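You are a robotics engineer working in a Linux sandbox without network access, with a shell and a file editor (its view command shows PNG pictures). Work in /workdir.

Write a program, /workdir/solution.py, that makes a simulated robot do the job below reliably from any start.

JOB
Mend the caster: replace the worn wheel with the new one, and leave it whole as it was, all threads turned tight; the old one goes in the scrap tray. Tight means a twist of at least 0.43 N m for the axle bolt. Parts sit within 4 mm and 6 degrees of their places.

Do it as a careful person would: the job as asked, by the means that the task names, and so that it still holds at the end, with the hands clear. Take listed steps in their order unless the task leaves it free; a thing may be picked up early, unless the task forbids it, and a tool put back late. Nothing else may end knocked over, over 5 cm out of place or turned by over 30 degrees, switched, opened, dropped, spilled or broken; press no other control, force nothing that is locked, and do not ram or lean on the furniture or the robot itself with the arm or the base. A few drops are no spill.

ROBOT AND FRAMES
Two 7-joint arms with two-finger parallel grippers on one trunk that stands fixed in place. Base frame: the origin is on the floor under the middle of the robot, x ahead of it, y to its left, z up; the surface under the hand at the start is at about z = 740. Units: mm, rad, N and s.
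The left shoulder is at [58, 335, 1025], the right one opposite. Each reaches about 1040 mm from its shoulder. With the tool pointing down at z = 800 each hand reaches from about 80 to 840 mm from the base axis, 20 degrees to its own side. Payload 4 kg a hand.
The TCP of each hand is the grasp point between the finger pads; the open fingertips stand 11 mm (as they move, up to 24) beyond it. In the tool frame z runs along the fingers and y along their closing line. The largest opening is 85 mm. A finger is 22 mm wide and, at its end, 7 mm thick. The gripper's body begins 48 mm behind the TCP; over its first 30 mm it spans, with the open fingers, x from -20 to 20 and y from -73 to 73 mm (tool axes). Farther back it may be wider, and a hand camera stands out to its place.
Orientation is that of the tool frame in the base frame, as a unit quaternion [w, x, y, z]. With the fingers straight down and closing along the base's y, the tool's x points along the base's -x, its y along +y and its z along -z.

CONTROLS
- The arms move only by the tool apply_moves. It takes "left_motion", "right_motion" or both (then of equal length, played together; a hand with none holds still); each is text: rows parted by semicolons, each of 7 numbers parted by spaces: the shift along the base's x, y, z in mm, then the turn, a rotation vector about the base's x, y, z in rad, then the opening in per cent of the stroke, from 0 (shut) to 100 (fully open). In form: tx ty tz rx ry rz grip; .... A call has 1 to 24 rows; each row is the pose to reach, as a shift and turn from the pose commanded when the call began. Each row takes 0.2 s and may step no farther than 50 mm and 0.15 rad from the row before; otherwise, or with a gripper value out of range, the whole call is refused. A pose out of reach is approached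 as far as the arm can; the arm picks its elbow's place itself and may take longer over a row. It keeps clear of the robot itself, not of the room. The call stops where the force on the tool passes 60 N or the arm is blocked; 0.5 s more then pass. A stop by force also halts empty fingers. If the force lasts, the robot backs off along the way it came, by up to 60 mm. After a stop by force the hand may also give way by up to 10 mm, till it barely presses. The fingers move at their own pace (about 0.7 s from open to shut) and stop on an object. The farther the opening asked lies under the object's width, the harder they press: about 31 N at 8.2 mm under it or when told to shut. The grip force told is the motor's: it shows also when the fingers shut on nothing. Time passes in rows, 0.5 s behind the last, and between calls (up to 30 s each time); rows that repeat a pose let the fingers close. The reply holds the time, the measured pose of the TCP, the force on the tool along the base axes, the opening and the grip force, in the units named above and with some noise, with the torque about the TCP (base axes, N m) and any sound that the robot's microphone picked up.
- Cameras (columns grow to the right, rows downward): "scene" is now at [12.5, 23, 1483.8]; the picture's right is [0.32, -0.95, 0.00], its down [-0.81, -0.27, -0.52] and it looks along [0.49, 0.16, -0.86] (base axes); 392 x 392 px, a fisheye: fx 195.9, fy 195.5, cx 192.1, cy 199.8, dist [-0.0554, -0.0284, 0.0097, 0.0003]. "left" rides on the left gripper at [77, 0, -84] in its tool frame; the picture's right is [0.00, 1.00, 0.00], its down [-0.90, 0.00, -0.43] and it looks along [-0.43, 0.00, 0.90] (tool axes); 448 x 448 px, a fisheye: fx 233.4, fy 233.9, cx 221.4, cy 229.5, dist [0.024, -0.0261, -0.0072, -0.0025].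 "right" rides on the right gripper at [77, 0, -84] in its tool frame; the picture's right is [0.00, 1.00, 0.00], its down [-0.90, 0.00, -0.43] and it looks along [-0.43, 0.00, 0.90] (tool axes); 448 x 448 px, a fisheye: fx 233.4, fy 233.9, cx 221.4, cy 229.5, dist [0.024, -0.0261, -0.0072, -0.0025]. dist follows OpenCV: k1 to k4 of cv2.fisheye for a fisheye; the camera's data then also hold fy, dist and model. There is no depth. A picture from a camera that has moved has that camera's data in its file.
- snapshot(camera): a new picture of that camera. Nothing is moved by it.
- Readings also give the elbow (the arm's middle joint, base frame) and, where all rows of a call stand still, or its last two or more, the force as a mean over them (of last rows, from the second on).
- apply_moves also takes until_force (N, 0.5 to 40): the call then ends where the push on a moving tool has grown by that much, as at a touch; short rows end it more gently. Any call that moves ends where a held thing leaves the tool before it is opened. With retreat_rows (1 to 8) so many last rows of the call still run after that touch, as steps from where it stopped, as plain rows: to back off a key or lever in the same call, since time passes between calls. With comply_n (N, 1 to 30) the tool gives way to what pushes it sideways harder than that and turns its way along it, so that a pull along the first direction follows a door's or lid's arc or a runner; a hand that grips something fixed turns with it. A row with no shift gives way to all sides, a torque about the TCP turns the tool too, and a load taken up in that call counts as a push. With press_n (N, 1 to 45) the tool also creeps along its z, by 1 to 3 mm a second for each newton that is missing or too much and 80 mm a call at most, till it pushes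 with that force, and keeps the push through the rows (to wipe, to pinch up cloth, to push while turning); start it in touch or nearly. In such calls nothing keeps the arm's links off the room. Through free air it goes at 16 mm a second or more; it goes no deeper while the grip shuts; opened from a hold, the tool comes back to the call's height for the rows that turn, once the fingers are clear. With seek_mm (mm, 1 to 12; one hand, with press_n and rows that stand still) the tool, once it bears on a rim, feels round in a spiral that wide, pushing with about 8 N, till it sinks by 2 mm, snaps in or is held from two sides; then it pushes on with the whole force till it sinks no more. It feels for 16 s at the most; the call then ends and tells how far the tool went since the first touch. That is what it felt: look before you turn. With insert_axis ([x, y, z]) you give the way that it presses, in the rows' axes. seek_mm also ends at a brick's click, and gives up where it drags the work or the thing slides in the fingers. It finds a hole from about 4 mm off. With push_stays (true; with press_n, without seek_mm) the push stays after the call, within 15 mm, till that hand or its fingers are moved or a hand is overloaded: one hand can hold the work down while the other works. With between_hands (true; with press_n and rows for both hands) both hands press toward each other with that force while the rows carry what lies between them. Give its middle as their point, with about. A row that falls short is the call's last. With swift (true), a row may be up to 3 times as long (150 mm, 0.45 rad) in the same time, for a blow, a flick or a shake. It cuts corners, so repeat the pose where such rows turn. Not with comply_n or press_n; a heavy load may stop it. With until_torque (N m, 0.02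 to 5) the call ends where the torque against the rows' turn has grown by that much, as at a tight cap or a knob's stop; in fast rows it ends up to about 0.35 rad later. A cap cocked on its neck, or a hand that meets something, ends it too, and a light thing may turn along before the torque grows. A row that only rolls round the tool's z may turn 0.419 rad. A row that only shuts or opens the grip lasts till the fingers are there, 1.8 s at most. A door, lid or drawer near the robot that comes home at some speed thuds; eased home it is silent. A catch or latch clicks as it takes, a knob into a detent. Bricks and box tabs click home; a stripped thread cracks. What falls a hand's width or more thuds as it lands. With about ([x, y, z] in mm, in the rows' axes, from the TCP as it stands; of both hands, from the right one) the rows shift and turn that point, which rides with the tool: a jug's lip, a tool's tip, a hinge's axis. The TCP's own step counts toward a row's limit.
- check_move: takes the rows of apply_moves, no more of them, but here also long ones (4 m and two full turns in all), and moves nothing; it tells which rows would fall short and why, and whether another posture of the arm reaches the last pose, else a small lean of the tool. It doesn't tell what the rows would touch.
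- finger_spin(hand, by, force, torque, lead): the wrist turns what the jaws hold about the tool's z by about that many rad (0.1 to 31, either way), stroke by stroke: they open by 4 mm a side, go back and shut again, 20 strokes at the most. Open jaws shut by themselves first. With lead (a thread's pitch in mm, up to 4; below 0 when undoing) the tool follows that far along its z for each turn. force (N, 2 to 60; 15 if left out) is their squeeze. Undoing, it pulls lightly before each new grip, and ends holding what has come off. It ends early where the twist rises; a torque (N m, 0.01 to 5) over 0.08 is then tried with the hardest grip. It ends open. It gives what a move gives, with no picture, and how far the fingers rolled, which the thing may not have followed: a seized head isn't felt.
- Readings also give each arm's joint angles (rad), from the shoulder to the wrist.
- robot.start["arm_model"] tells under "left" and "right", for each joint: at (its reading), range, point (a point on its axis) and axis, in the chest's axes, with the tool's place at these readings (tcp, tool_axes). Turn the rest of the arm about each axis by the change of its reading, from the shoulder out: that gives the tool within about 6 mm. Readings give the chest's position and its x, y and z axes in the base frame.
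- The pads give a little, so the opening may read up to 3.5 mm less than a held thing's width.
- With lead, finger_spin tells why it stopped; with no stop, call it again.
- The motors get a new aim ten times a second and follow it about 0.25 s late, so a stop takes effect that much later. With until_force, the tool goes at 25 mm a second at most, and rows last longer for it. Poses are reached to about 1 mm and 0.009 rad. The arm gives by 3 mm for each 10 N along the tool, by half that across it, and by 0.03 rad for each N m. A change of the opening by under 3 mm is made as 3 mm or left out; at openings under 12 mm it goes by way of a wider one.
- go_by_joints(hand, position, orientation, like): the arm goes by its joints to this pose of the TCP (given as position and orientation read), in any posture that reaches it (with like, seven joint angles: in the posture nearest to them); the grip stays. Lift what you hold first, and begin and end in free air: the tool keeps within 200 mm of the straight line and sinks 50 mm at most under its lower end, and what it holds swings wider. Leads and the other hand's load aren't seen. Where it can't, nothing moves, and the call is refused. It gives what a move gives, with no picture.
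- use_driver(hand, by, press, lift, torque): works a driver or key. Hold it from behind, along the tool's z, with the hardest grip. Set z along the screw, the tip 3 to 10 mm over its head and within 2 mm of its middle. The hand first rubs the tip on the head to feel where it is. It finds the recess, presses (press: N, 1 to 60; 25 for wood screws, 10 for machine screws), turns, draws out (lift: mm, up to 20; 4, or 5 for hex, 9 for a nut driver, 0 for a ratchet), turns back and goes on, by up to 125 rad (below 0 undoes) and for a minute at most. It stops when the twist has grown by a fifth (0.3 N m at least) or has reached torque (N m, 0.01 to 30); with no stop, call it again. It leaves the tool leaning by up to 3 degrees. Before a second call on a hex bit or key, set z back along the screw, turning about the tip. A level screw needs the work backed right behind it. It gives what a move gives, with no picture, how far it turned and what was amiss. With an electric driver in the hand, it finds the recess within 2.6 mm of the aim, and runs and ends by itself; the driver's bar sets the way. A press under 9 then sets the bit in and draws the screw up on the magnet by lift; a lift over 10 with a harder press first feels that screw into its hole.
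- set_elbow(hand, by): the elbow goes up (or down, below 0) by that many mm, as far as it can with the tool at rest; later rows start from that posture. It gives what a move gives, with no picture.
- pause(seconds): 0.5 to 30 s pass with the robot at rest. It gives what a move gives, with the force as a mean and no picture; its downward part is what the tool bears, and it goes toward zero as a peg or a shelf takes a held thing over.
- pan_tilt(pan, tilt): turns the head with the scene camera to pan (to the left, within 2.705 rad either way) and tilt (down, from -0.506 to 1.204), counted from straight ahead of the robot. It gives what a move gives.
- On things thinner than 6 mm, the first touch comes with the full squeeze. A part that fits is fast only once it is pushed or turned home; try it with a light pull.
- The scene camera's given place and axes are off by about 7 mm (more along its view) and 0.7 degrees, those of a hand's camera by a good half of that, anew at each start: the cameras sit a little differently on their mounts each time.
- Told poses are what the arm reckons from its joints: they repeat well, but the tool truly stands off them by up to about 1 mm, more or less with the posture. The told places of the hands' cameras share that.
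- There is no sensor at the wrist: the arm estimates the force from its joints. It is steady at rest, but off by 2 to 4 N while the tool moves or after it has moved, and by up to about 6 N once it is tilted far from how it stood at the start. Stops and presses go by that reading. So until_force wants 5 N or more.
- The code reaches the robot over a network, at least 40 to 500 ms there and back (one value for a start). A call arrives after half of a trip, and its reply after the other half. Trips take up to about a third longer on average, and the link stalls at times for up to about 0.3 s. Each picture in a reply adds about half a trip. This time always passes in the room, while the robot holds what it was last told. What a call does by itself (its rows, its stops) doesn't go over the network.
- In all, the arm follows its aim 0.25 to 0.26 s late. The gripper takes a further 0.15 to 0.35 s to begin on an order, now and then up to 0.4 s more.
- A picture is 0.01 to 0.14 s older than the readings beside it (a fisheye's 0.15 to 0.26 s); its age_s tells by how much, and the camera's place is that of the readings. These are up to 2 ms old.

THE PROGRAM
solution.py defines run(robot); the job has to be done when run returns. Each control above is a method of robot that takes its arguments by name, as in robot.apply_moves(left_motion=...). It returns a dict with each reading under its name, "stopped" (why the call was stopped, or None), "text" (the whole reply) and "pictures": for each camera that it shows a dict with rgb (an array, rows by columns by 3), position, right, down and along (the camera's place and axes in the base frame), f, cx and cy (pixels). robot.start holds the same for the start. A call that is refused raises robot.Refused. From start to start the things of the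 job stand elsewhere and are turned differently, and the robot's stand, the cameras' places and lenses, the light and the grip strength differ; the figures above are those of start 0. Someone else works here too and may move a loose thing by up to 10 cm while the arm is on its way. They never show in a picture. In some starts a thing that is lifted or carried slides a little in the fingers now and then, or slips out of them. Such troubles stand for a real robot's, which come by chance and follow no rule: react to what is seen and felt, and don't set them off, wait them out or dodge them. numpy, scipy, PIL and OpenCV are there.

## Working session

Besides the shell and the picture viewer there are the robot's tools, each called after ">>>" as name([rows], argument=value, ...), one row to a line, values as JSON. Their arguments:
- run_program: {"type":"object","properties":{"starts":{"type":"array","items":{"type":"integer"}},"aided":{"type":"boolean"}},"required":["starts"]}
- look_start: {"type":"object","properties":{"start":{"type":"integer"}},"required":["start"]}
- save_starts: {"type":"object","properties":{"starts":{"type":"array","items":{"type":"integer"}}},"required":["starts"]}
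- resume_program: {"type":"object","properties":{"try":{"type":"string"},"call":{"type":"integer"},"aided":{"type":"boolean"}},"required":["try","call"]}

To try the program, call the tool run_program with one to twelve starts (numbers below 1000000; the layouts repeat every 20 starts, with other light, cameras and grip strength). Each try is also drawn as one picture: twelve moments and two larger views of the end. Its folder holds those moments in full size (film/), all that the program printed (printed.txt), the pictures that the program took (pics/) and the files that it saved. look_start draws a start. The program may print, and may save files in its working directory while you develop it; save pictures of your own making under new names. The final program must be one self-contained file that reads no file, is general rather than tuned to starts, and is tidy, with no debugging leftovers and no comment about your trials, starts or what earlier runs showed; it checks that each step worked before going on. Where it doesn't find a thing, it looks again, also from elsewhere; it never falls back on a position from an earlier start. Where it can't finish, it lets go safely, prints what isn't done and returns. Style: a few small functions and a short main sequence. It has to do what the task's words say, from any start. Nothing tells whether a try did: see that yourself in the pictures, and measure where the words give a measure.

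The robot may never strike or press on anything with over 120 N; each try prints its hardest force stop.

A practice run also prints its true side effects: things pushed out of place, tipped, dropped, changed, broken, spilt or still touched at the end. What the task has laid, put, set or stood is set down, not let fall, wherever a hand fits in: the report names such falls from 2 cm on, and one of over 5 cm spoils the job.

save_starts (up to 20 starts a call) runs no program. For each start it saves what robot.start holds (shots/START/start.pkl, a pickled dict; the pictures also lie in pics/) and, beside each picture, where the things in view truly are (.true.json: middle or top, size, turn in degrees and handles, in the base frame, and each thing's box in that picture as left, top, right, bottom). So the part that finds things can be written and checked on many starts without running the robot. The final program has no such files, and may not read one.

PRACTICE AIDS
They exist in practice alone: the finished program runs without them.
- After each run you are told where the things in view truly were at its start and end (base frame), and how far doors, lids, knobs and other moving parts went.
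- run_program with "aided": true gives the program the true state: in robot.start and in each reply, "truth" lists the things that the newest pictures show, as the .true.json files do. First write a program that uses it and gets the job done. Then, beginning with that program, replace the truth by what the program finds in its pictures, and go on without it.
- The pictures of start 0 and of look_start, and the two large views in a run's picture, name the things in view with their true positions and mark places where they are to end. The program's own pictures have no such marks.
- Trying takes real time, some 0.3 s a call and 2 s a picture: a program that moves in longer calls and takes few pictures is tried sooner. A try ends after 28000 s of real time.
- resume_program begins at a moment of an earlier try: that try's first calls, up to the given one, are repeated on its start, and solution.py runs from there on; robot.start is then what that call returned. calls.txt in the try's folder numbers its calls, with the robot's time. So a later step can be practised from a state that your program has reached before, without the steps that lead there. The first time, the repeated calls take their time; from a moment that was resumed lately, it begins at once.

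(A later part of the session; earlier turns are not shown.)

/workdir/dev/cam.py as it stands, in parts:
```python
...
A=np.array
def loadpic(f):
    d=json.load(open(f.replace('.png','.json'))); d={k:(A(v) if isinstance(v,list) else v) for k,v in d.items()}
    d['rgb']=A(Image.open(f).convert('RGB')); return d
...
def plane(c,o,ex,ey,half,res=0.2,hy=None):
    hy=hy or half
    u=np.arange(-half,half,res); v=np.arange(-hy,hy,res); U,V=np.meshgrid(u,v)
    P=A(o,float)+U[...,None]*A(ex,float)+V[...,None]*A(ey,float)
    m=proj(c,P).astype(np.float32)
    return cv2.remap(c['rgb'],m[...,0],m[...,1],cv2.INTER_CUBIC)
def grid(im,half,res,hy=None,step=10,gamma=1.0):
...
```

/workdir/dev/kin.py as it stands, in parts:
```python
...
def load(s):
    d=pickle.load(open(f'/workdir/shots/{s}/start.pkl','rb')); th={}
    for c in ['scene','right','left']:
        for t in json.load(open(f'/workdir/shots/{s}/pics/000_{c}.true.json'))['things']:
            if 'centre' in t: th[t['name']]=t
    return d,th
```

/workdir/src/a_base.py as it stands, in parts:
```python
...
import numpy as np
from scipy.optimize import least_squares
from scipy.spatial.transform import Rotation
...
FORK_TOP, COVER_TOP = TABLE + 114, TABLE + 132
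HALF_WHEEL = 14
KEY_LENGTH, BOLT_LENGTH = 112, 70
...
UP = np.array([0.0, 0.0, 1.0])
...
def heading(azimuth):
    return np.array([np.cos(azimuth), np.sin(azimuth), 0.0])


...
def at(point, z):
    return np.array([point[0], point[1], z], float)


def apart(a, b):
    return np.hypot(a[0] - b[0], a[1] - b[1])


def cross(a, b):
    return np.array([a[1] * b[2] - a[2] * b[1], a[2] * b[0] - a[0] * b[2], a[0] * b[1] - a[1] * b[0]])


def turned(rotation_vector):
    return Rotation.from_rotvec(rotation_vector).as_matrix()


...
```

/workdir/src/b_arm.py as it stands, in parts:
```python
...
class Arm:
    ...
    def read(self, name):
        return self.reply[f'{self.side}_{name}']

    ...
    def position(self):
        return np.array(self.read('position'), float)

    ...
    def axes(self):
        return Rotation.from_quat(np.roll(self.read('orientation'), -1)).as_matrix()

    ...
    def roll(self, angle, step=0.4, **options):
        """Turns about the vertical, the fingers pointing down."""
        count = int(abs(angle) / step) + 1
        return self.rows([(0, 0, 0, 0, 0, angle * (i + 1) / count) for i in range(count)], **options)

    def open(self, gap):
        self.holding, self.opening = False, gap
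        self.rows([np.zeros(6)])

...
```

View /tmp/m.png

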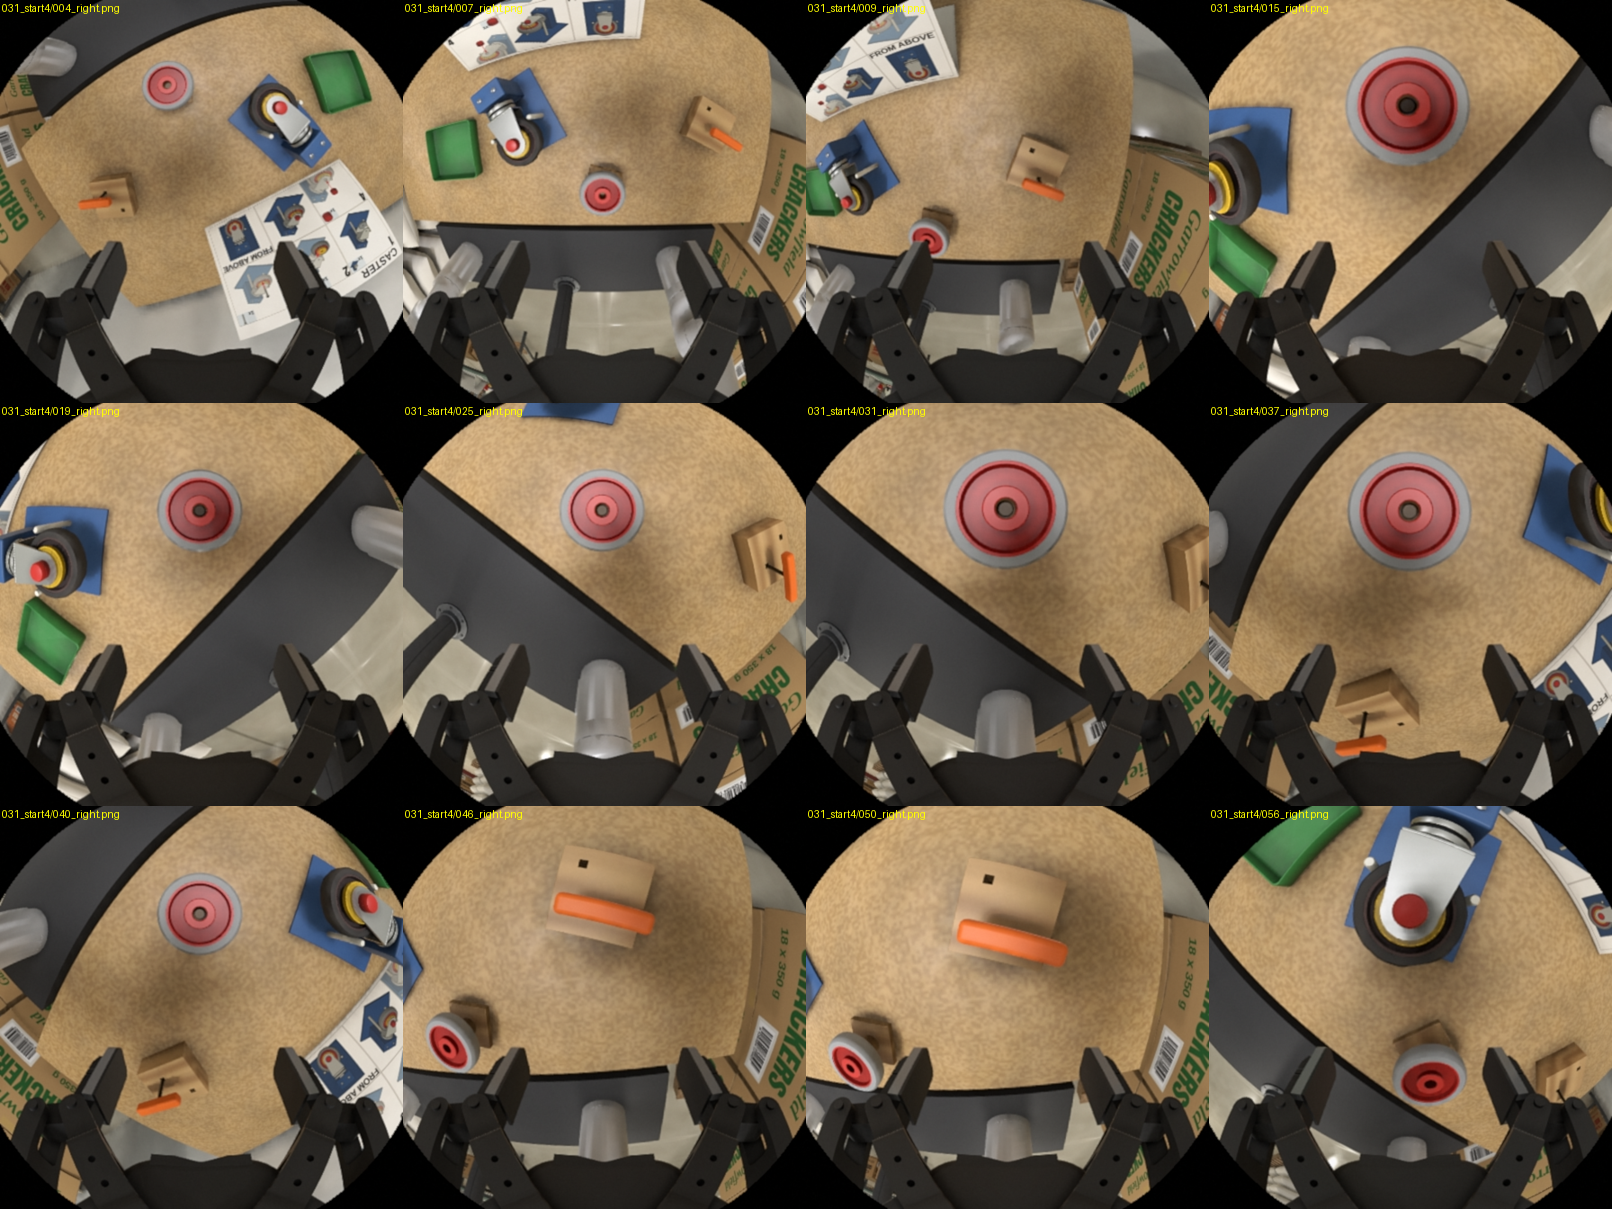

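```bash
cd /workdir && cat > /tmp/v.py <<'E'
import sys,glob,json; sys.path.insert(0,'dev')
from cam import *
rows=[]
for s in (4,7,11,18):
    fs=sorted(glob.glob(f'runs/031_start{s}/pics/0*_right.png'))[1:]
    th=json.load(open(f'runs/031_start{s}/log.json'))['truth']
    row=[]
    for i,n,z in ((6,'new wheel',823),(9,'hex key',860),(10,'tool block',790),(11,'worn wheel',854)):
        c=loadpic(fs[i]); o=A([*c['position'][:2],z]); y=np.radians(th[n]['yaw'])
        ex=A([np.cos(y),np.sin(y),0]); ey=A([np.sin(y),-np.cos(y),0])
        row.append(grid(plane(c,o,ex,ey,60,0.33),60,0.33))
    rows.append(np.hstack(row))
Image.fromarray(np.vstack(rows)).save('/tmp/m.png')
E
python /tmp/v.py
```

```text
(no output)
```

View /tmp/m.png

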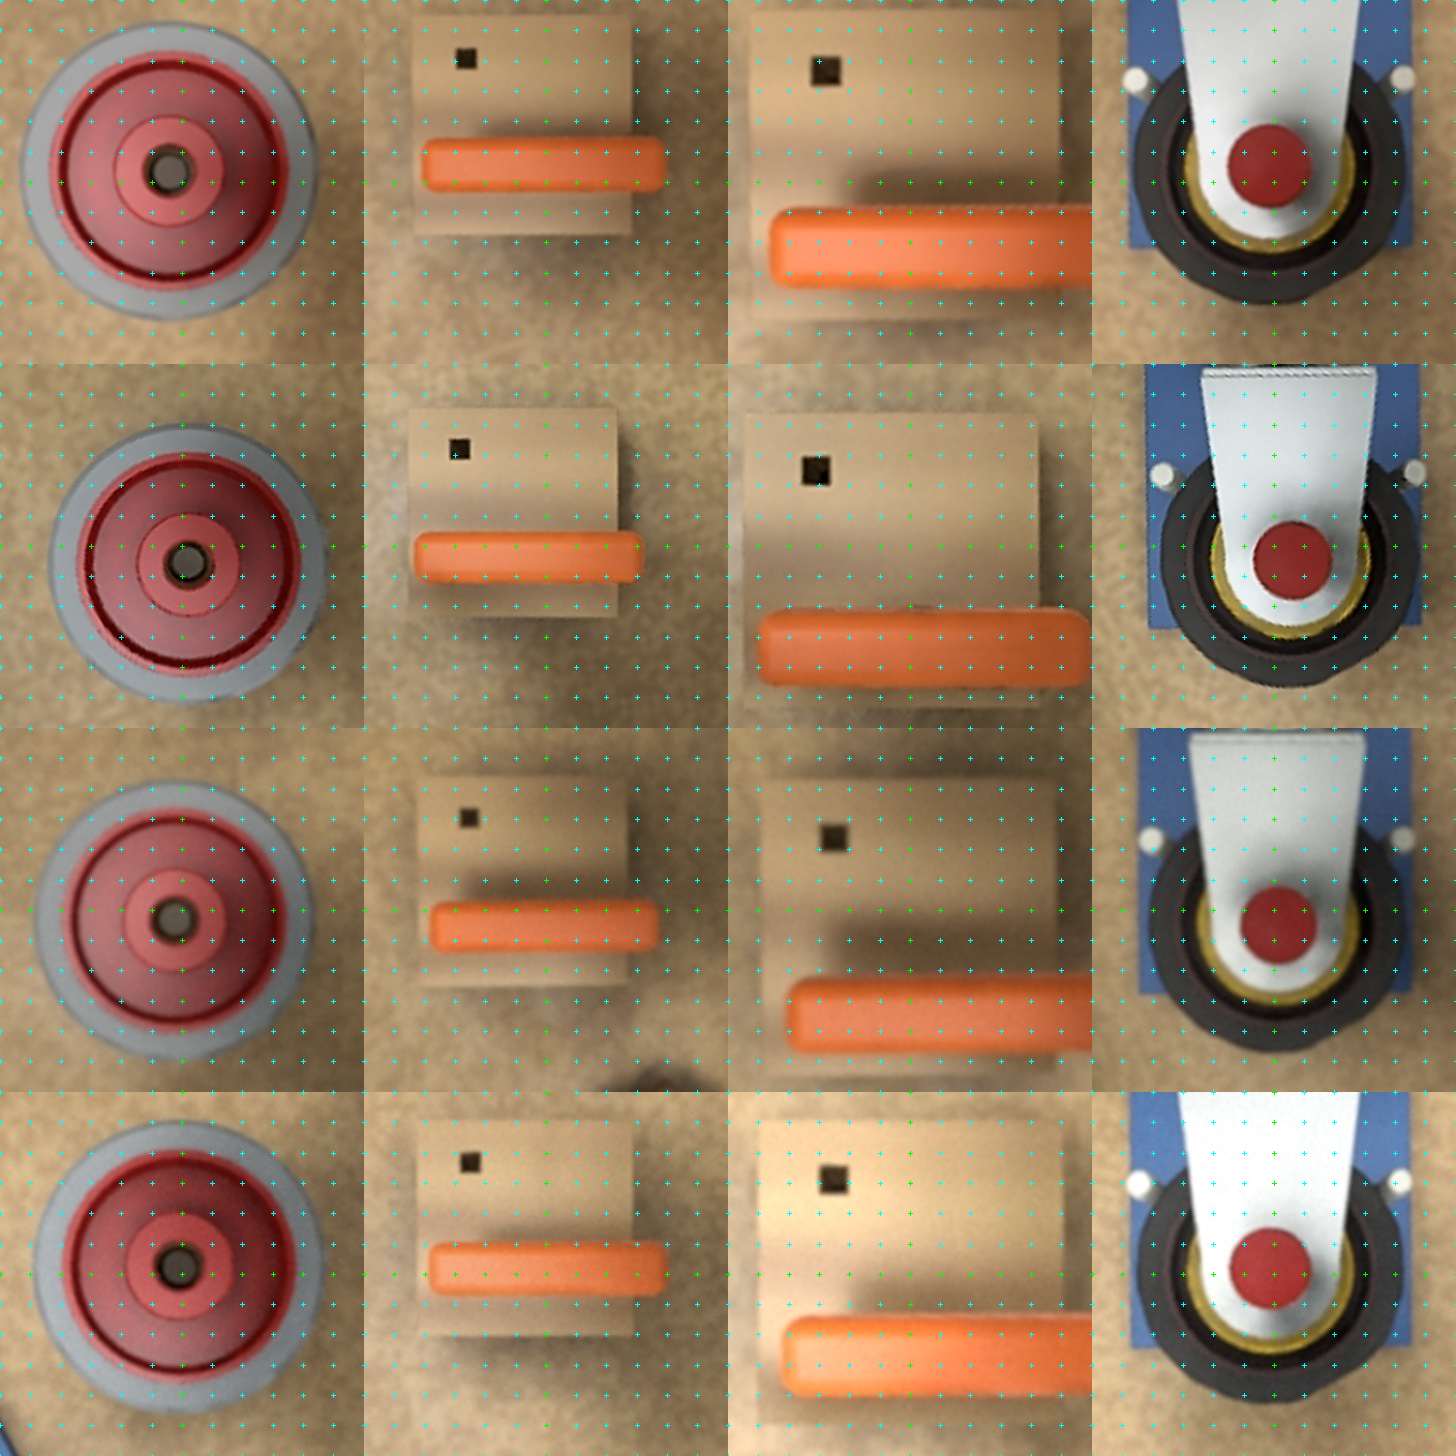

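```bash
cd /workdir && cat > src/c_see.py <<'E'
# ---------------------------------------------------------------- seeing

class View:
    """A picture and its camera, whose mounting error (shift, turn) is taken out."""

    def __init__(self, picture, error):
        told = np.array([picture['right'], picture['down'], picture['along']]).T
        self.position = picture['position'] + told @ error[:3]
        self.axes = told @ turned(error[3:])
        self.picture = picture

    def colours(self, points):
        """What the picture shows at a two-dimensional array of points."""
        local = (points - self.position) @ self.axes
        radius = np.hypot(local[..., 0], local[..., 1]) + 1e-9
        angle = np.arctan2(radius, local[..., 2])
        scale = np.where(angle < 1.3, angle * np.polyval([*self.picture['dist'][::-1], 1], angle ** 2), 9) / radius
        u = self.picture['cx'] + self.picture['f'] * scale * local[..., 0]
        v = self.picture['cy'] + self.picture['fy'] * scale * local[..., 1]
        return cv2.remap(self.picture['rgb'].astype(np.float32), np.float32(u), np.float32(v), cv2.INTER_LINEAR)

    def blobs(self, colour, centre, half, step=1.0):
        """Patches of a colour on the level plane around the centre, largest first."""
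        offsets = np.arange(-half, half, step)
        points = centre + np.stack([*np.meshgrid(offsets, offsets, indexing='ij'), 0 * np.outer(offsets, offsets)], -1)
        mask = np.uint8(cv2.blur(np.float32(colour(self.colours(points))), (3, 3)) > 0.5)
        count, labels, stats, _ = cv2.connectedComponentsWithStats(mask)
        return [Blob(points[labels == i], step) for i in np.argsort(-stats[1:, 4])[:8] + 1]

    def fit(self, outline, colour, centre, yaw=0.0, reach=6.0):
        """Lays the outline onto the edges of a colour; gives centre, yaw, growth and the share that fits."""
        growth = 0.0
        for width in (reach, reach / 2, 2.0, 2.0):
            spokes, normals = (outline[:, i] @ turned(UP * yaw).T for i in range(2))
            offsets = growth + np.arange(-width - 1, width + 1, 0.1)
            shade = colour(self.colours((centre + spokes)[:, None] + offsets[:, None] * normals[:, None]))
            fall = -gaussian_filter1d(shade, 6, axis=1, order=1)[:, 10:-10]
            edge, clear = offsets[10 + fall.argmax(1)], fall.max(1) > 0.015
            if clear.sum() < 10:
                return centre, yaw, growth, 0.0
            lever = np.cross(spokes, normals)[:, 2]
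            model = np.c_[normals[:, :2], lever / 30, np.ones(len(edge))]
            change = least_squares(lambda x: np.r_[(model @ x - edge)[clear], 0.02 * x], [0, 0, 0, growth],
                                   loss='soft_l1', f_scale=0.2).x
            centre, yaw, growth = centre + at(change, 0), yaw + change[2] / 30, change[3]
        return centre, yaw, growth, np.mean(clear & (abs(model @ change - edge) < 0.8))


class Blob:
    """A patch of colour and the smallest box around it."""

    def __init__(self, points, step):
        middle, sides, angle = cv2.minAreaRect(np.float32(points[:, :2]))
        self.centre, self.area = at(middle, points[0, 2]), len(points) * step ** 2
        self.length, self.width = max(sides) + step, min(sides) + step
        self.yaw = np.radians(angle + (90 if sides[1] > sides[0] else 0))


def circle(radius, spread=np.pi):
    """Points and normals of a circle, or of its part within the spread about the x axis."""
    return np.array([(radius * heading(a), heading(a)) for a in np.linspace(-spread, spread, 72)])


def rectangle(length, width, corner=3):
    sides = [(heading(i * np.pi / 2), heading((i + 1) * np.pi / 2), *np.roll([length, width], i)) for i in range(4)]
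    return np.array([(out * depth / 2 + along * t, out) for out, along, depth, span in sides
                     for t in np.linspace(corner - span / 2, span / 2 - corner, 20)])


def tint(low, high, saturation):
    """A shade that passes one half where a hue between low and high (degrees) is that saturated."""
    def shade(rgb):
        hsv = cv2.cvtColor(rgb, cv2.COLOR_RGB2HSV)
        within = np.clip(0.5 + ((high - low) / 2 - abs((hsv[..., 0] - (low + high) / 2 + 180) % 360 - 180)) / 10, 0, 1)
        return np.minimum(within, np.clip(hsv[..., 1] / saturation / 2, 0, 1)) * (hsv[..., 2] > 25)
    return shade


RED, ORANGE, YELLOW = tint(-25, 12, 0.25), tint(5, 28, 0.4), tint(40, 75, 0.25)
GREEN, BLUE = tint(90, 170, 0.2), tint(190, 250, 0.25)


E
sed -i 's/^from scipy.optimize import least_squares/from scipy.ndimage import gaussian_filter1d\nfrom scipy.optimize import least_squares/' src/a_base.py
cat > dev/env.py <<'E'
import sys,glob,json,os
sys.path.insert(0,'/workdir/dev')
from cam import loadpic
from PIL import Image
exec(''.join(open(f).read() for f in sorted(glob.glob('/workdir/src/*.py'))))
np.set_printoptions(precision=2,suppress=True,linewidth=170)
E
cat > /tmp/v.py <<'E'
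exec(open('dev/env.py').read())
for s in (4,7,11,18):
    fs=sorted(glob.glob(f'runs/031_start{s}/pics/0*_right.png'))[1:]
    th=json.load(open(f'runs/031_start{s}/log.json'))['truth']
    w=at(th['new wheel']['centre'],823); obs=[]
    for i in range(3,9):
        c=loadpic(fs[i]); v=View(c,np.zeros(6))
        b=v.blobs(RED,w,80)[0]; p,yaw,g,q=v.fit(circle(38),RED,b.centre)
        print(s,c['f'],'d%.0f'%(v.position[2]-823),b.centre-w,b.length,p-w,'%.2f %.2f'%(g,q))
E
python /tmp/v.py
```

```text
4 233.4 d170 [ 4.5 -4.5  0. ] 80.0 [ 4.   -4.32  0.  ] 1.86 1.00
4 233.4 d250 [ 4.5 -5.   0. ] 79.48883819580078 [ 4.34 -4.84  0.  ] 1.54 1.00
4 233.4 d250 [5.5 3.5 0. ] 78.0 [5.53 4.06 0.  ] 1.43 0.92
4 233.4 d170 [5.  3.5 0. ] 80.0 [5.11 3.38 0.  ] 1.81 1.00
4 233.4 d170 [-2.5  4.   0. ] 79.48883819580078 [-2.53  3.99  0.  ] 1.80 1.00
4 233.4 d251 [-3.5  4.   0. ] 79.0 [-3.47  4.71  0.  ] 1.46 0.96
7 233.4 d171 [0. 7. 0.] 75.0 [0.22 6.65 0.  ] -0.61 1.00
7 233.4 d250 [0.5 6.5 0. ] 76.0 [0.31 6.55 0.  ] -0.17 1.00
7 233.4 d251 [-8.  0.  0.] 75.0 [-7.9   0.14  0.  ] -0.24 1.00
7 233.4 d170 [-7.5 -0.5  0. ] 74.0 [-7.77 -0.04  0.  ] -0.68 1.00
7 233.4 d171 [-1.5 -7.5  0. ] 74.0 [-1.5  -7.31  0.  ] -0.86 1.00
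7 233.4 d250 [-1. -8.  0.] 75.0 [-1.45 -7.33  0.  ] -0.30 1.00
11 233.4 d171 [3. 5. 0.] 75.0 [3.34 4.78 0.  ] -0.69 1.00
11 233.4 d250 [4. 5. 0.] 75.95331573486328 [4.02 5.07 0.  ] -0.48 0.99
11 233.4 d250 [-3.   3.5  0. ] 76.0 [-3.57  4.21  0.  ] -0.35 0.99
11 233.4 d171 [-4.  3.  0.] 74.53910827636719 [-3.97  3.28  0.  ] -0.65 1.00
11 233.4 d171 [-1.5 -4.   0. ] 75.0 [-1.59 -3.56  0.  ] -0.65 1.00
11 233.4 d252 [-2.5 -4.   0. ] 75.2462158203125 [-2.92 -3.71  0.  ] -0.38 0.99
18 233.4 d171 [ 1.  -3.5  0. ] 78.0 [ 0.75 -3.15  0.  ] 0.79 1.00
18 233.4 d250 [ 1.25 -2.75  0.  ] 78.07463836669922 [ 1.22 -2.61  0.  ] 0.63 1.00
18 233.4 d250 [ 2.  -0.5  0. ] 78.0 [ 1.92 -0.26  0.  ] 0.67 1.00
18 233.4 d170 [ 2.9 -0.7  0. ] 78.36795043945312 [ 2.56 -0.6   0.  ] 0.86 1.00
18 233.4 d171 [0.5 0.5 0. ] 77.36752319335938 [0.06 0.78 0.  ] 0.82 1.00
18 233.4 d251 [0. 0. 0.] 77.0 [-0.92  0.6   0.  ] 0.66 1.00
```

```bash
cd /workdir && cat >> src/c_see.py <<'E'
def mounting_error(sightings, centre):
    """The camera's error that makes several sightings of the new wheel's disc agree."""
    def misfit(x):
        radii = []
        for view, rim in sightings:
            true = View(view.picture, x[:6])
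            rays = (rim - view.position) @ view.axes @ true.axes.T
            points = true.position + rays * (centre[2] - true.position[2]) / rays[:, 2:]
            radii += [apart(point, x[6:]) - DISC_RADIUS for point in points]
        return np.r_[radii, x[:3] / 15, x[3:6] * 40]

    result = least_squares(misfit, np.r_[np.zeros(6), centre[:2]], x_scale='jac')
    return result.x[:6], result.x[6:], result.fun


E
sed -i 's/^HALF_WHEEL = 14/HALF_WHEEL, DISC_RADIUS = 14, 38.4/' src/a_base.py
cat > /tmp/v.py <<'E'
exec(open('dev/env.py').read())
for s in (4,7,11,18):
    fs=sorted(glob.glob(f'runs/031_start{s}/pics/0*_right.png'))[1:]
    th=json.load(open(f'runs/031_start{s}/log.json'))['truth']
    w=at(th['new wheel']['centre'],823); obs=[]
    for i in range(3,9):
        c=loadpic(fs[i]); v=View(c,np.zeros(6))
        b=v.blobs(RED,w,80)[0]; p,yaw,g,q=v.fit(circle(38),RED,b.centre)
        obs.append((v,p+circle(38+g)[::9,0]))
    for sub in ([0,1,2,3,4,5],[0,2,4],[0,1,4,5]):
        e,c,f=mounting_error([obs[i] for i in sub],w); print(s,e[:3],np.degrees(e[3:]),c-w[:2],'%.2f'%f[:-6].std(),end=' | ')
        v=View(loadpic(fs[11]),e); a=at(th['worn wheel']['centre'],872); b=v.blobs(RED,a,50)[0]; p,_,g,q=v.fit(circle(12.5),RED,b.centre,reach=3); print('cover',(p-a)[:2],'%.1f %.2f'%(g,q),end=' ')
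        v=View(loadpic(fs[9]),e); a=at(th['hex key']['centre'],860); b=v.blobs(ORANGE,a,70)[0]; p,y,g,q=v.fit(rectangle(80,18),ORANGE,b.centre,b.yaw,reach=3); print('key',(p-a)[:2],'%.1f %.1f %.2f'%((np.degrees(y)-th['hex key']['yaw']+90)%180-90,g,q))
E
python /tmp/v.py
```

```text
4 [-0.54  0.26  7.03] [-0.63  0.09  0.02] [0.73 0.03] 0.13 | cover [ 0.28 -0.52] -0.4 1.00 key [ 0.63 -0.1 ] 0.5 -0.0 0.85
4 [-0.82  0.22  6.85] [-0.65  0.18  0.07] [ 0.84 -0.03] 0.05 | cover [ 0.32 -0.46] -0.4 1.00 key [ 0.7  -0.16] 0.5 0.0 0.88
4 [-0.37  0.12  7.01] [-0.65  0.04  0.01] [ 0.7  -0.01] 0.13 | cover [ 0.37 -0.5 ] -0.4 1.00 key [ 0.69 -0.14] 0.5 -0.0 0.86
7 [ 2.13 -4.19 -7.3 ] [-0.02  0.02  0.01] [-0.83 -0.46] 0.20 | cover [-0.86 -0.96] -0.4 1.00 key [-1.12 -0.98] 0.4 -0.0 0.78
7 [ 3.27 -3.78 -7.33] [ 0.09 -0.26 -0.12] [-0.86 -0.31] 0.14 | cover [-0.74 -1.24] -0.4 1.00 key [-1.19 -1.15] 0.4 0.0 0.82
7 [ 2.48 -4.24 -7.39] [-0.06 -0.03 -0.02] [-0.82 -0.33] 0.14 | cover [-0.76 -1.11] -0.4 1.00 key [-1.16 -1.15] 0.4 -0.0 0.86
11 [ 1.97 -1.52 -6.28] [-0.27  0.59  0.23] [0.59 0.74] 0.16 | cover [0.31 0.01] -0.4 1.00 key [0.65 0.83] 0.8 0.5 0.78
11 [ 1.77 -1.08 -5.95] [-0.14  0.61  0.29] [0.78 0.72] 0.04 | cover [ 0.12 -0.05] -0.5 1.00 key [0.6  0.79] 0.8 0.4 0.76
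11 [ 1.73 -1.01 -6.13] [-0.14  0.63  0.28] [0.62 0.73] 0.14 | cover [ 0.13 -0.04] -0.4 1.00 key [0.5  0.88] 0.8 0.5 0.78
18 [-1.38  1.72  2.85] [0.24 0.45 0.16] [ 0.36 -1.08] 0.13 | cover [-0.57 -0.62] -0.5 1.00 key [-0.8  -0.92] -0.2 0.2 0.71
18 [-1.26  1.7   2.81] [0.26 0.38 0.19] [ 0.44 -1.15] 0.03 | cover [-0.51 -0.58] -0.4 1.00 key [-0.71 -0.89] -0.2 0.2 0.70
18 [-1.62  1.45  2.64] [0.16 0.5  0.22] [ 0.33 -1.06] 0.12 | cover [-0.49 -0.52] -0.4 1.00 key [-0.68 -0.91] -0.2 0.2 0.71
```

```bash
cd /workdir && grep -l use_driver runs/*/calls.txt | head; for f in $(grep -l use_driver runs/*/calls.txt | head -4); do d=$(dirname $f); echo == $d; grep use_driver $f | cut -c1-160; grep -i -E "turned|amiss|driver" $d/printed.txt | cut -c1-330 | head -4; done; cat dev/e7.py | head -70
```

```text
runs/004_start0/calls.txt
== runs/004_start0
37 108.6 s use_driver
38 171.4 s use_driver
40 234.3 s use_driver
42 282.1 s use_driver
turned: -2.478
turned: 0.0
{'stopped': 'the bit has found no recess', 'clock': 171.4, 'head pan, tilt': [0.323, 1.026], 'turned': 0.0, 'pictures': {}}
turned: 0.0
def chk(b,h,poses):
    p0,R0=b.pose(h)
    t='; '.join(' '.join('%.4f'%v for v in [*(p-p0),*Rot.from_matrix(R@R0.T).as_rotvec(),50]) for p,R in poses)
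    return b.r.check_move(**{h+'_motion':t})
def run(robot):
    b=Bot(robot); b.last=b.call('pause',seconds=0.5); h='left'; b.show(h); w=A([457,-176,809.])
    for az in (145,160,175,190):
        R=level(np.radians(az),0.1,1); p=w-R[:,2]*56
        r=chk(b,h,[(A([420,100,950.]),level(np.radians(190),0.3,1)),(p-R[:,2]*40+[0,0,120],R),(p-R[:,2]*40,R),(p,R)])
        print(az,(p-R[:,2]*350).round(),{k:v for k,v in r.items() if k!='truth'})
```

```bash
cd /workdir && grep -l -i "spiral\|press_n=4" runs/*/solution.py | tr '\n' ' '; f=$(grep -l "press_n=4" runs/*/solution.py | tail -1); echo $f; sed -n '/^def run/,$p' $f | cut -c1-220 | head -60; tail -30 $(dirname $f)/printed.txt | cut -c1-200
```

```text
runs/029_start2/solution.py runs/030_start2/solution.py runs/030_start2/solution.py
def run(robot):
    b=Bot(robot); b.last=b.call('pause',seconds=0.5); b.grip={'left':100,'right':0}; h='right'; ax=A([424,-55,0.]); out=[]
    rng=np.random.default_rng(1)
    for off,rad in (([0,0],1.5),([1,0],1.5),([0,-1],1.5),([-1,1],1.5),([0,-2],3),([2,1],3),([-2.5,0],3),([0,3],3),([3,-2],4.5),([0,0],0),([0.7,0],0),([0,0.7],0)):
        b.go(h,b.pose(h)[0]+[0,0,11],step=4,until_force=7); R=down(-np.pi-1+rng.uniform(0,1))
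        if b.last['stopped']: print('stuck'); return
        if off!=[0,0] or rad==0: b.rows(h,[[0,0,0,0,0,-0.4*i,0] for i in range(1,8)])
        go2(b,h,ax+[*off,b.pose(h)[0][2]],R); b.go(h,ax+[*off,945],step=3,until_force=5); p0=b.pose(h)[0]; t=b.last['clock']
        n=24; rows=[]
        for i in range(1,n+1):
            r=rad*min(i/19,(n-i)/5); a=i*2*np.pi/7
            rows.append([r*np.cos(a),r*np.sin(a),0,0,0,0.12*i,0])
        b.rows(h,rows,press_n=4); p=b.pose(h)[0]
        print(off,rad,'touch',p0,'sank %.1f'%(p0[2]-p[2]),'dt %.1f'%(b.last['clock']-t),b.last['right_contact_force'],b.last['right_ft_torque'][2])
        b.rows(h,[[0,0,0,0,0,-0.04,0]]*2)
    see(b,h,'holder','hex key')
[0, 0] 1.5 touch [423.9 -54.9 961.1] sank 4.5 dt 5.4 [0.1, 0.2, 3.6] 0.05
[1, 0] 1.5 touch [424.9 -54.7 961.5] sank 4.3 dt 5.4 [-1.8, -0.9, 1.9] -0.02
[0, -1] 1.5 touch [424.7 -56.5 961.3] sank 3.5 dt 5.4 [-2.3, 0.0, 4.3] 0.08
[-1, 1] 1.5 touch [423.1 -53.9 962.9] sank 4.9 dt 5.4 [0.4, -2.4, 3.8] 0.04
[0, -2] 3 touch [423.7 -56.6 963.3] sank 5.0 dt 5.3 [-0.3, 0.8, 2.8] 0.06
[2, 1] 3 touch [425.3 -53.8 963.2] sank 4.5 dt 5.4 [-3.1, -2.3, 1.9] 0.28
[-2.5, 0] 3 touch [421.9 -54.7 963.7] sank 5.1 dt 5.4 [3.2, 1.3, 0.4] 0.07
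[0, 3] 3 touch [423.  -51.8 963.7] sank 0.3 dt 5.5 [-0.1, -1.5, 2.0] 0.04
[3, -2] 4.5 touch [426.8 -57.5 963.8] sank 4.9 dt 5.5 [-3.7, 3.3, 1.9] -0.04
[0, 0] 0 touch [424.4 -55.6 962.7] sank 3.2 dt 5.6 [1.6, -1.3, 4.5] -0.01
[0.7, 0] 0 touch [424.6 -55.  959.8] sank -0.1 dt 5.5 [-3.6, -1.6, 2.5] -0.05
[0, 0.7] 0 touch [423.8 -54.6 965.3] sank 0.3 dt 5.4 [-2.1, -0.1, 4.0] 0.1
   truth caster holder [478.0, -44.0, 799.0] yaw -78.0 tilt 0 [740.0, 858.0]
   truth hex key [423.0, -53.0, 921.0] yaw -44.0 tilt 0 [865.0, 978.0]
```

```bash
cd /workdir && for r in 017 018 019 020; do f=$(ls -d runs/${r}_*|head -1); echo == $f; sed -n '/^def run/,$p' $f/solution.py | cut -c1-230 | head -24; done 2>/dev/null | head -70
```

```text
== runs/017_start0
def run(robot):
    b=Bot(robot); b.last=b.call('pause',seconds=0.5); b.grip={'left':0,'right':0}
    h='right'
    for off in ([1,0],[0,-1.5],[-2,2],[0,3.5],[0,0]):
        c=A([459.,-175,0])+[*off,0]
        go2(b,h,c+[0,0,869]); 
        b.go(h,c+[0,0,850],step=3,until_force=5); brief(b,h,'in %s'%off)
        r=b.rows(h,[[0]*7]*3,press_n=6,seek_mm=5); brief(b,h,'seek'); print('   ',tail(r)[-250:]); see(b,h,'guard','new wheel')
        b.rows(h,[[0,0,z,0,0,0,0] for z in (10,20,30,30)])
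== runs/018_start0
def run(robot):
    b=Bot(robot); b.last=b.call('pause',seconds=0.5); b.grip={'left':0,'right':0}
    h='right'; b.go(h,g=85); b.go(h,[457,-176,960]); see(b,h,'guard','new wheel'); w=get(b,h,'new wheel')
    b.joints(h,A([500,-450,1050]),down(-1.5),posture(h,A([500,-450,1050]),down(-1.5)))
    h='left'; p,R=b.pose(h)
    b.go(h,p+[0,0,90])
    az=np.radians(215); R=level(az,np.radians(40),1); c=A([460,330,744.])
    tip=c-dirv(az)*50; p=tip+dirv(az)*72+[0,0,79]
    b.go(h,[p[0]-60,p[1]-60,920],R); b.go(h,p+[0,0,15],R,hold=1)
    b.go(h,p+[0,0,-5],R,step=3,until_force=5); b.go(h,g=100)
    b.go(h,b.pose(h)[0]-R[:,2]*60); b.go(h,b.pose(h)[0]+[0,0,80],g=58)
    R=level(np.radians(175),0.1,1); p=w-R[:,2]*56
    print(posture(h,p,R))
    b.joints(h,p-R[:,2]*40+[0,0,120],R,posture(h,p,R)); b.show(h)
    go2(b,h,p-R[:,2]*40,R,step=20); b.snap(h); brief(b,h); go2(b,h,p,R,step=10); brief(b,h); b.snap(h)
    b.go(h,g=0); brief(b,h,'grip'); see(b,h,'new wheel','guard','stand')
    b.go(h,p+[0,0,25],step=8); R=level(np.radians(175),0,1); b.go(h,p+[0,0,50],R); see(b,h,'new wheel','guard','stand')
    R=level(np.radians(210),0,1); ax=A([436,83,826.]); f=dirv(np.pi)
    at=lambda d,dz:ax+f*d+[0,0,dz]-R[:,2]*56
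    b.go(h,at(110,30)-[0,100,0],level(np.radians(195),0,1)); b.go(h,at(100,30),R); go2(b,h,at(90,4),R); b.show(h); see(b,h,'new wheel','guard')
    go2(b,h,at(57,4),R,step=8); brief(b,h); see(b,h,'new wheel','guard')
    b.go(h,at(57,-4),R,step=2,until_force=5); brief(b,h,'down'); see(b,h,'new wheel','guard')
    go2(b,h,at(57,1.5),R); brief(b,h); see(b,h,'new wheel','guard')
    b.go(h,at(-4,1.5),R,step=4,until_force=6); brief(b,h,'in'); see(b,h,'new wheel','guard','holder')
== runs/019_start0
def run(robot):
    b=Bot(robot); b.last=b.call('pause',seconds=0.5); h='left'; b.show(h); w=A([457,-176,809.])
    for az in (145,160,175,190):
        R=level(np.radians(az),0.1,1); p=w-R[:,2]*56
        r=chk(b,h,[(A([420,100,950.]),level(np.radians(190),0.3,1)),(p-R[:,2]*40+[0,0,120],R),(p-R[:,2]*40,R),(p,R)])
        print(az,(p-R[:,2]*350).round(),{k:v for k,v in r.items() if k!='truth'})
== runs/020_start0
def run(robot):
    b=Bot(robot); b.last=b.call('pause',seconds=0.5); b.grip={'left':58,'right':85}
    h='left'; w=A([457,-176,809.])
    b.go(h,[450,100,980],level(np.radians(190),0.5,1)); b.show(h)
    b.call('set_elbow',hand=h,by=300); b.show(h); print(b.last['left_elbow'])
    R=level(np.radians(170),0.1,1); p=w-R[:,2]*56
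    print(posture(h,p,R))
    b.go(h,p-R[:,2]*40+[0,0,100],R); b.show(h)
    go2(b,h,p-R[:,2]*40,R,step=20); b.snap(h); brief(b,h); go2(b,h,p,R,step=10); brief(b,h); b.snap(h)
    b.go(h,g=0); brief(b,h,'grip'); see(b,h,'new wheel','guard','stand')
    b.go(h,p+[0,0,25],step=8); R=level(np.radians(170),0,1); b.go(h,p+[0,0,50],R); see(b,h,'new wheel','guard','stand')
    R=level(np.radians(210),0,1); ax=A([436,83,826.]); f=dirv(np.pi)
    at=lambda d,dz:ax+f*d+[0,0,dz]-R[:,2]*56
    b.go(h,at(110,30)-[0,100,0],level(np.radians(195),0,1)); b.go(h,at(100,30),R); go2(b,h,at(90,4),R); b.show(h); see(b,h,'new wheel','guard')
    go2(b,h,at(57,4),R,step=8); brief(b,h); see(b,h,'new wheel','guard')
    b.go(h,at(57,-4),R,step=2,until_force=5); brief(b,h,'down'); see(b,h,'new wheel','guard')
    go2(b,h,at(57,1.5),R); brief(b,h); see(b,h,'new wheel','guard')
    b.go(h,at(-4,1.5),R,step=4,until_force=6); brief(b,h,'in'); see(b,h,'new wheel','guard','holder')
```

```bash
cd /workdir; ls src; cut -c1-170 runs/020_start0/printed.txt | grep -v -E "stand|holder" | tail -32
```

```text
a_base.py
b_arm.py
c_see.py
 left t 364.1 [449.6, 100.0, 980.2] [-0.391, 0.657, -0.555, 0.327] F [-3.6, -1.0, -1.0] T [0.05, -0.17, 0.38] gap 49.1 0.0 q [0.361, 0.747, -1.161, 2.26, 1.658, 1.717, -1
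 left t 366.2 [449.7, 100.1, 980.4] [-0.391, 0.658, -0.555, 0.327] F [-3.6, -0.8, -1.7] T [0.05, -0.18, 0.36] gap 49.1 0.0 q [0.77, 0.459, -0.494, 2.272, 1.583, 1.237, -1
[195.9, 206.9, 1402.9]
[ 1.48  1.25 -0.    1.75  1.82  1.43 -1.43]
 left t 368.4 [362.7, -159.4, 917.9] [0.431, -0.477, 0.568, -0.514] F [-1.0, 0.5, -0.8] T [-0.11, 0.34, 0.38] gap 49.1 0.2 q [1.333, 1.045, -0.349, 1.868, 1.847, 1.698, -
 t 371.1 [ 363.2 -159.4  819. ] yaw 79.9 F [-2.3, 1.2, -0.9] T [0.0, 0.25, 0.51] gap 49.1 q7 -1.393 
 t 373.8 [ 401.7 -166.3  814.6] yaw 79.9 F [-2.1, 0.8, -1.3] T [-0.01, -0.07, 0.53] gap 49.1 q7 -1.361 
grip t 375.7 [ 401.5 -166.3  814.4] yaw 79.9 F [-2.2, 0.1, -1.3] T [0.01, -0.1, 0.53] gap 26.5 q7 -1.363 
   truth new wheel [458.0, -176.0, 810.0] yaw -93.0 tilt 3 [793.0, 827.0]
   truth thread guard [458.0, -176.0, 818.0] yaw -97.0 tilt 3 [802.0, 833.0]
   truth new wheel [459.0, -176.0, 866.0] yaw -93.0 tilt 3 [850.0, 882.0]
   truth thread guard [458.0, -176.0, 874.0] yaw -97.0 tilt 3 [859.0, 889.0]
 left t 382.9 [296.9, 55.1, 830.4] [0.612, -0.612, 0.355, -0.354] F [-2.4, -2.2, -2.0] T [0.0, 0.64, 0.76] gap 26.1 30.7 q [1.587, 1.29, -0.075, 1.768, 1.018, 1.677, -1.5
   truth new wheel [347.0, 84.0, 831.0] yaw -53.0 tilt 2 [815.0, 848.0]
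   truth thread guard [346.0, 83.0, 839.0] yaw -57.0 tilt 2 [824.0, 855.0]
 t 385.8 [330.7  55.1 830.2] yaw 119.8 F [-1.0, -1.3, -4.0] T [0.23, 0.38, 0.67] gap 26.1 q7 -1.517 
   truth new wheel [380.0, 84.0, 832.0] yaw -53.0 tilt 2 [815.0, 848.0]
   truth thread guard [380.0, 83.0, 840.0] yaw -57.0 tilt 2 [824.0, 855.0]
down t 387.8 [331.   55.  824.3] yaw 120.4 F [-3.4, -2.3, -2.9] T [0.14, 0.57, 0.61] gap 26.1 q7 -1.518 stopped in row 5 (left hand): the force 
   truth new wheel [380.0, 83.0, 824.0] yaw -52.0 tilt 1 [809.0, 840.0]
   truth thread guard [379.0, 82.0, 832.0] yaw -56.0 tilt 1 [818.0, 847.0]
 t 389.9 [330.8  55.4 827.6] yaw 119.8 F [-2.3, -1.6, -3.7] T [0.11, 0.42, 0.52] gap 26.1 q7 -1.515 
   truth new wheel [380.0, 83.0, 828.0] yaw -53.0 tilt 1 [813.0, 842.0]
   truth thread guard [380.0, 82.0, 836.0] yaw -56.0 tilt 1 [821.0, 850.0]
in t 393.8 [389.7  54.4 827.2] yaw 120.1 F [-8.1, -2.4, -4.3] T [0.34, 0.14, 0.63] gap 26.1 q7 -1.477 
   truth new wheel [439.0, 83.0, 827.0] yaw -52.0 tilt 1 [812.0, 842.0]
   truth thread guard [439.0, 82.0, 835.0] yaw -56.0 tilt 0 [821.0, 850.0]
```

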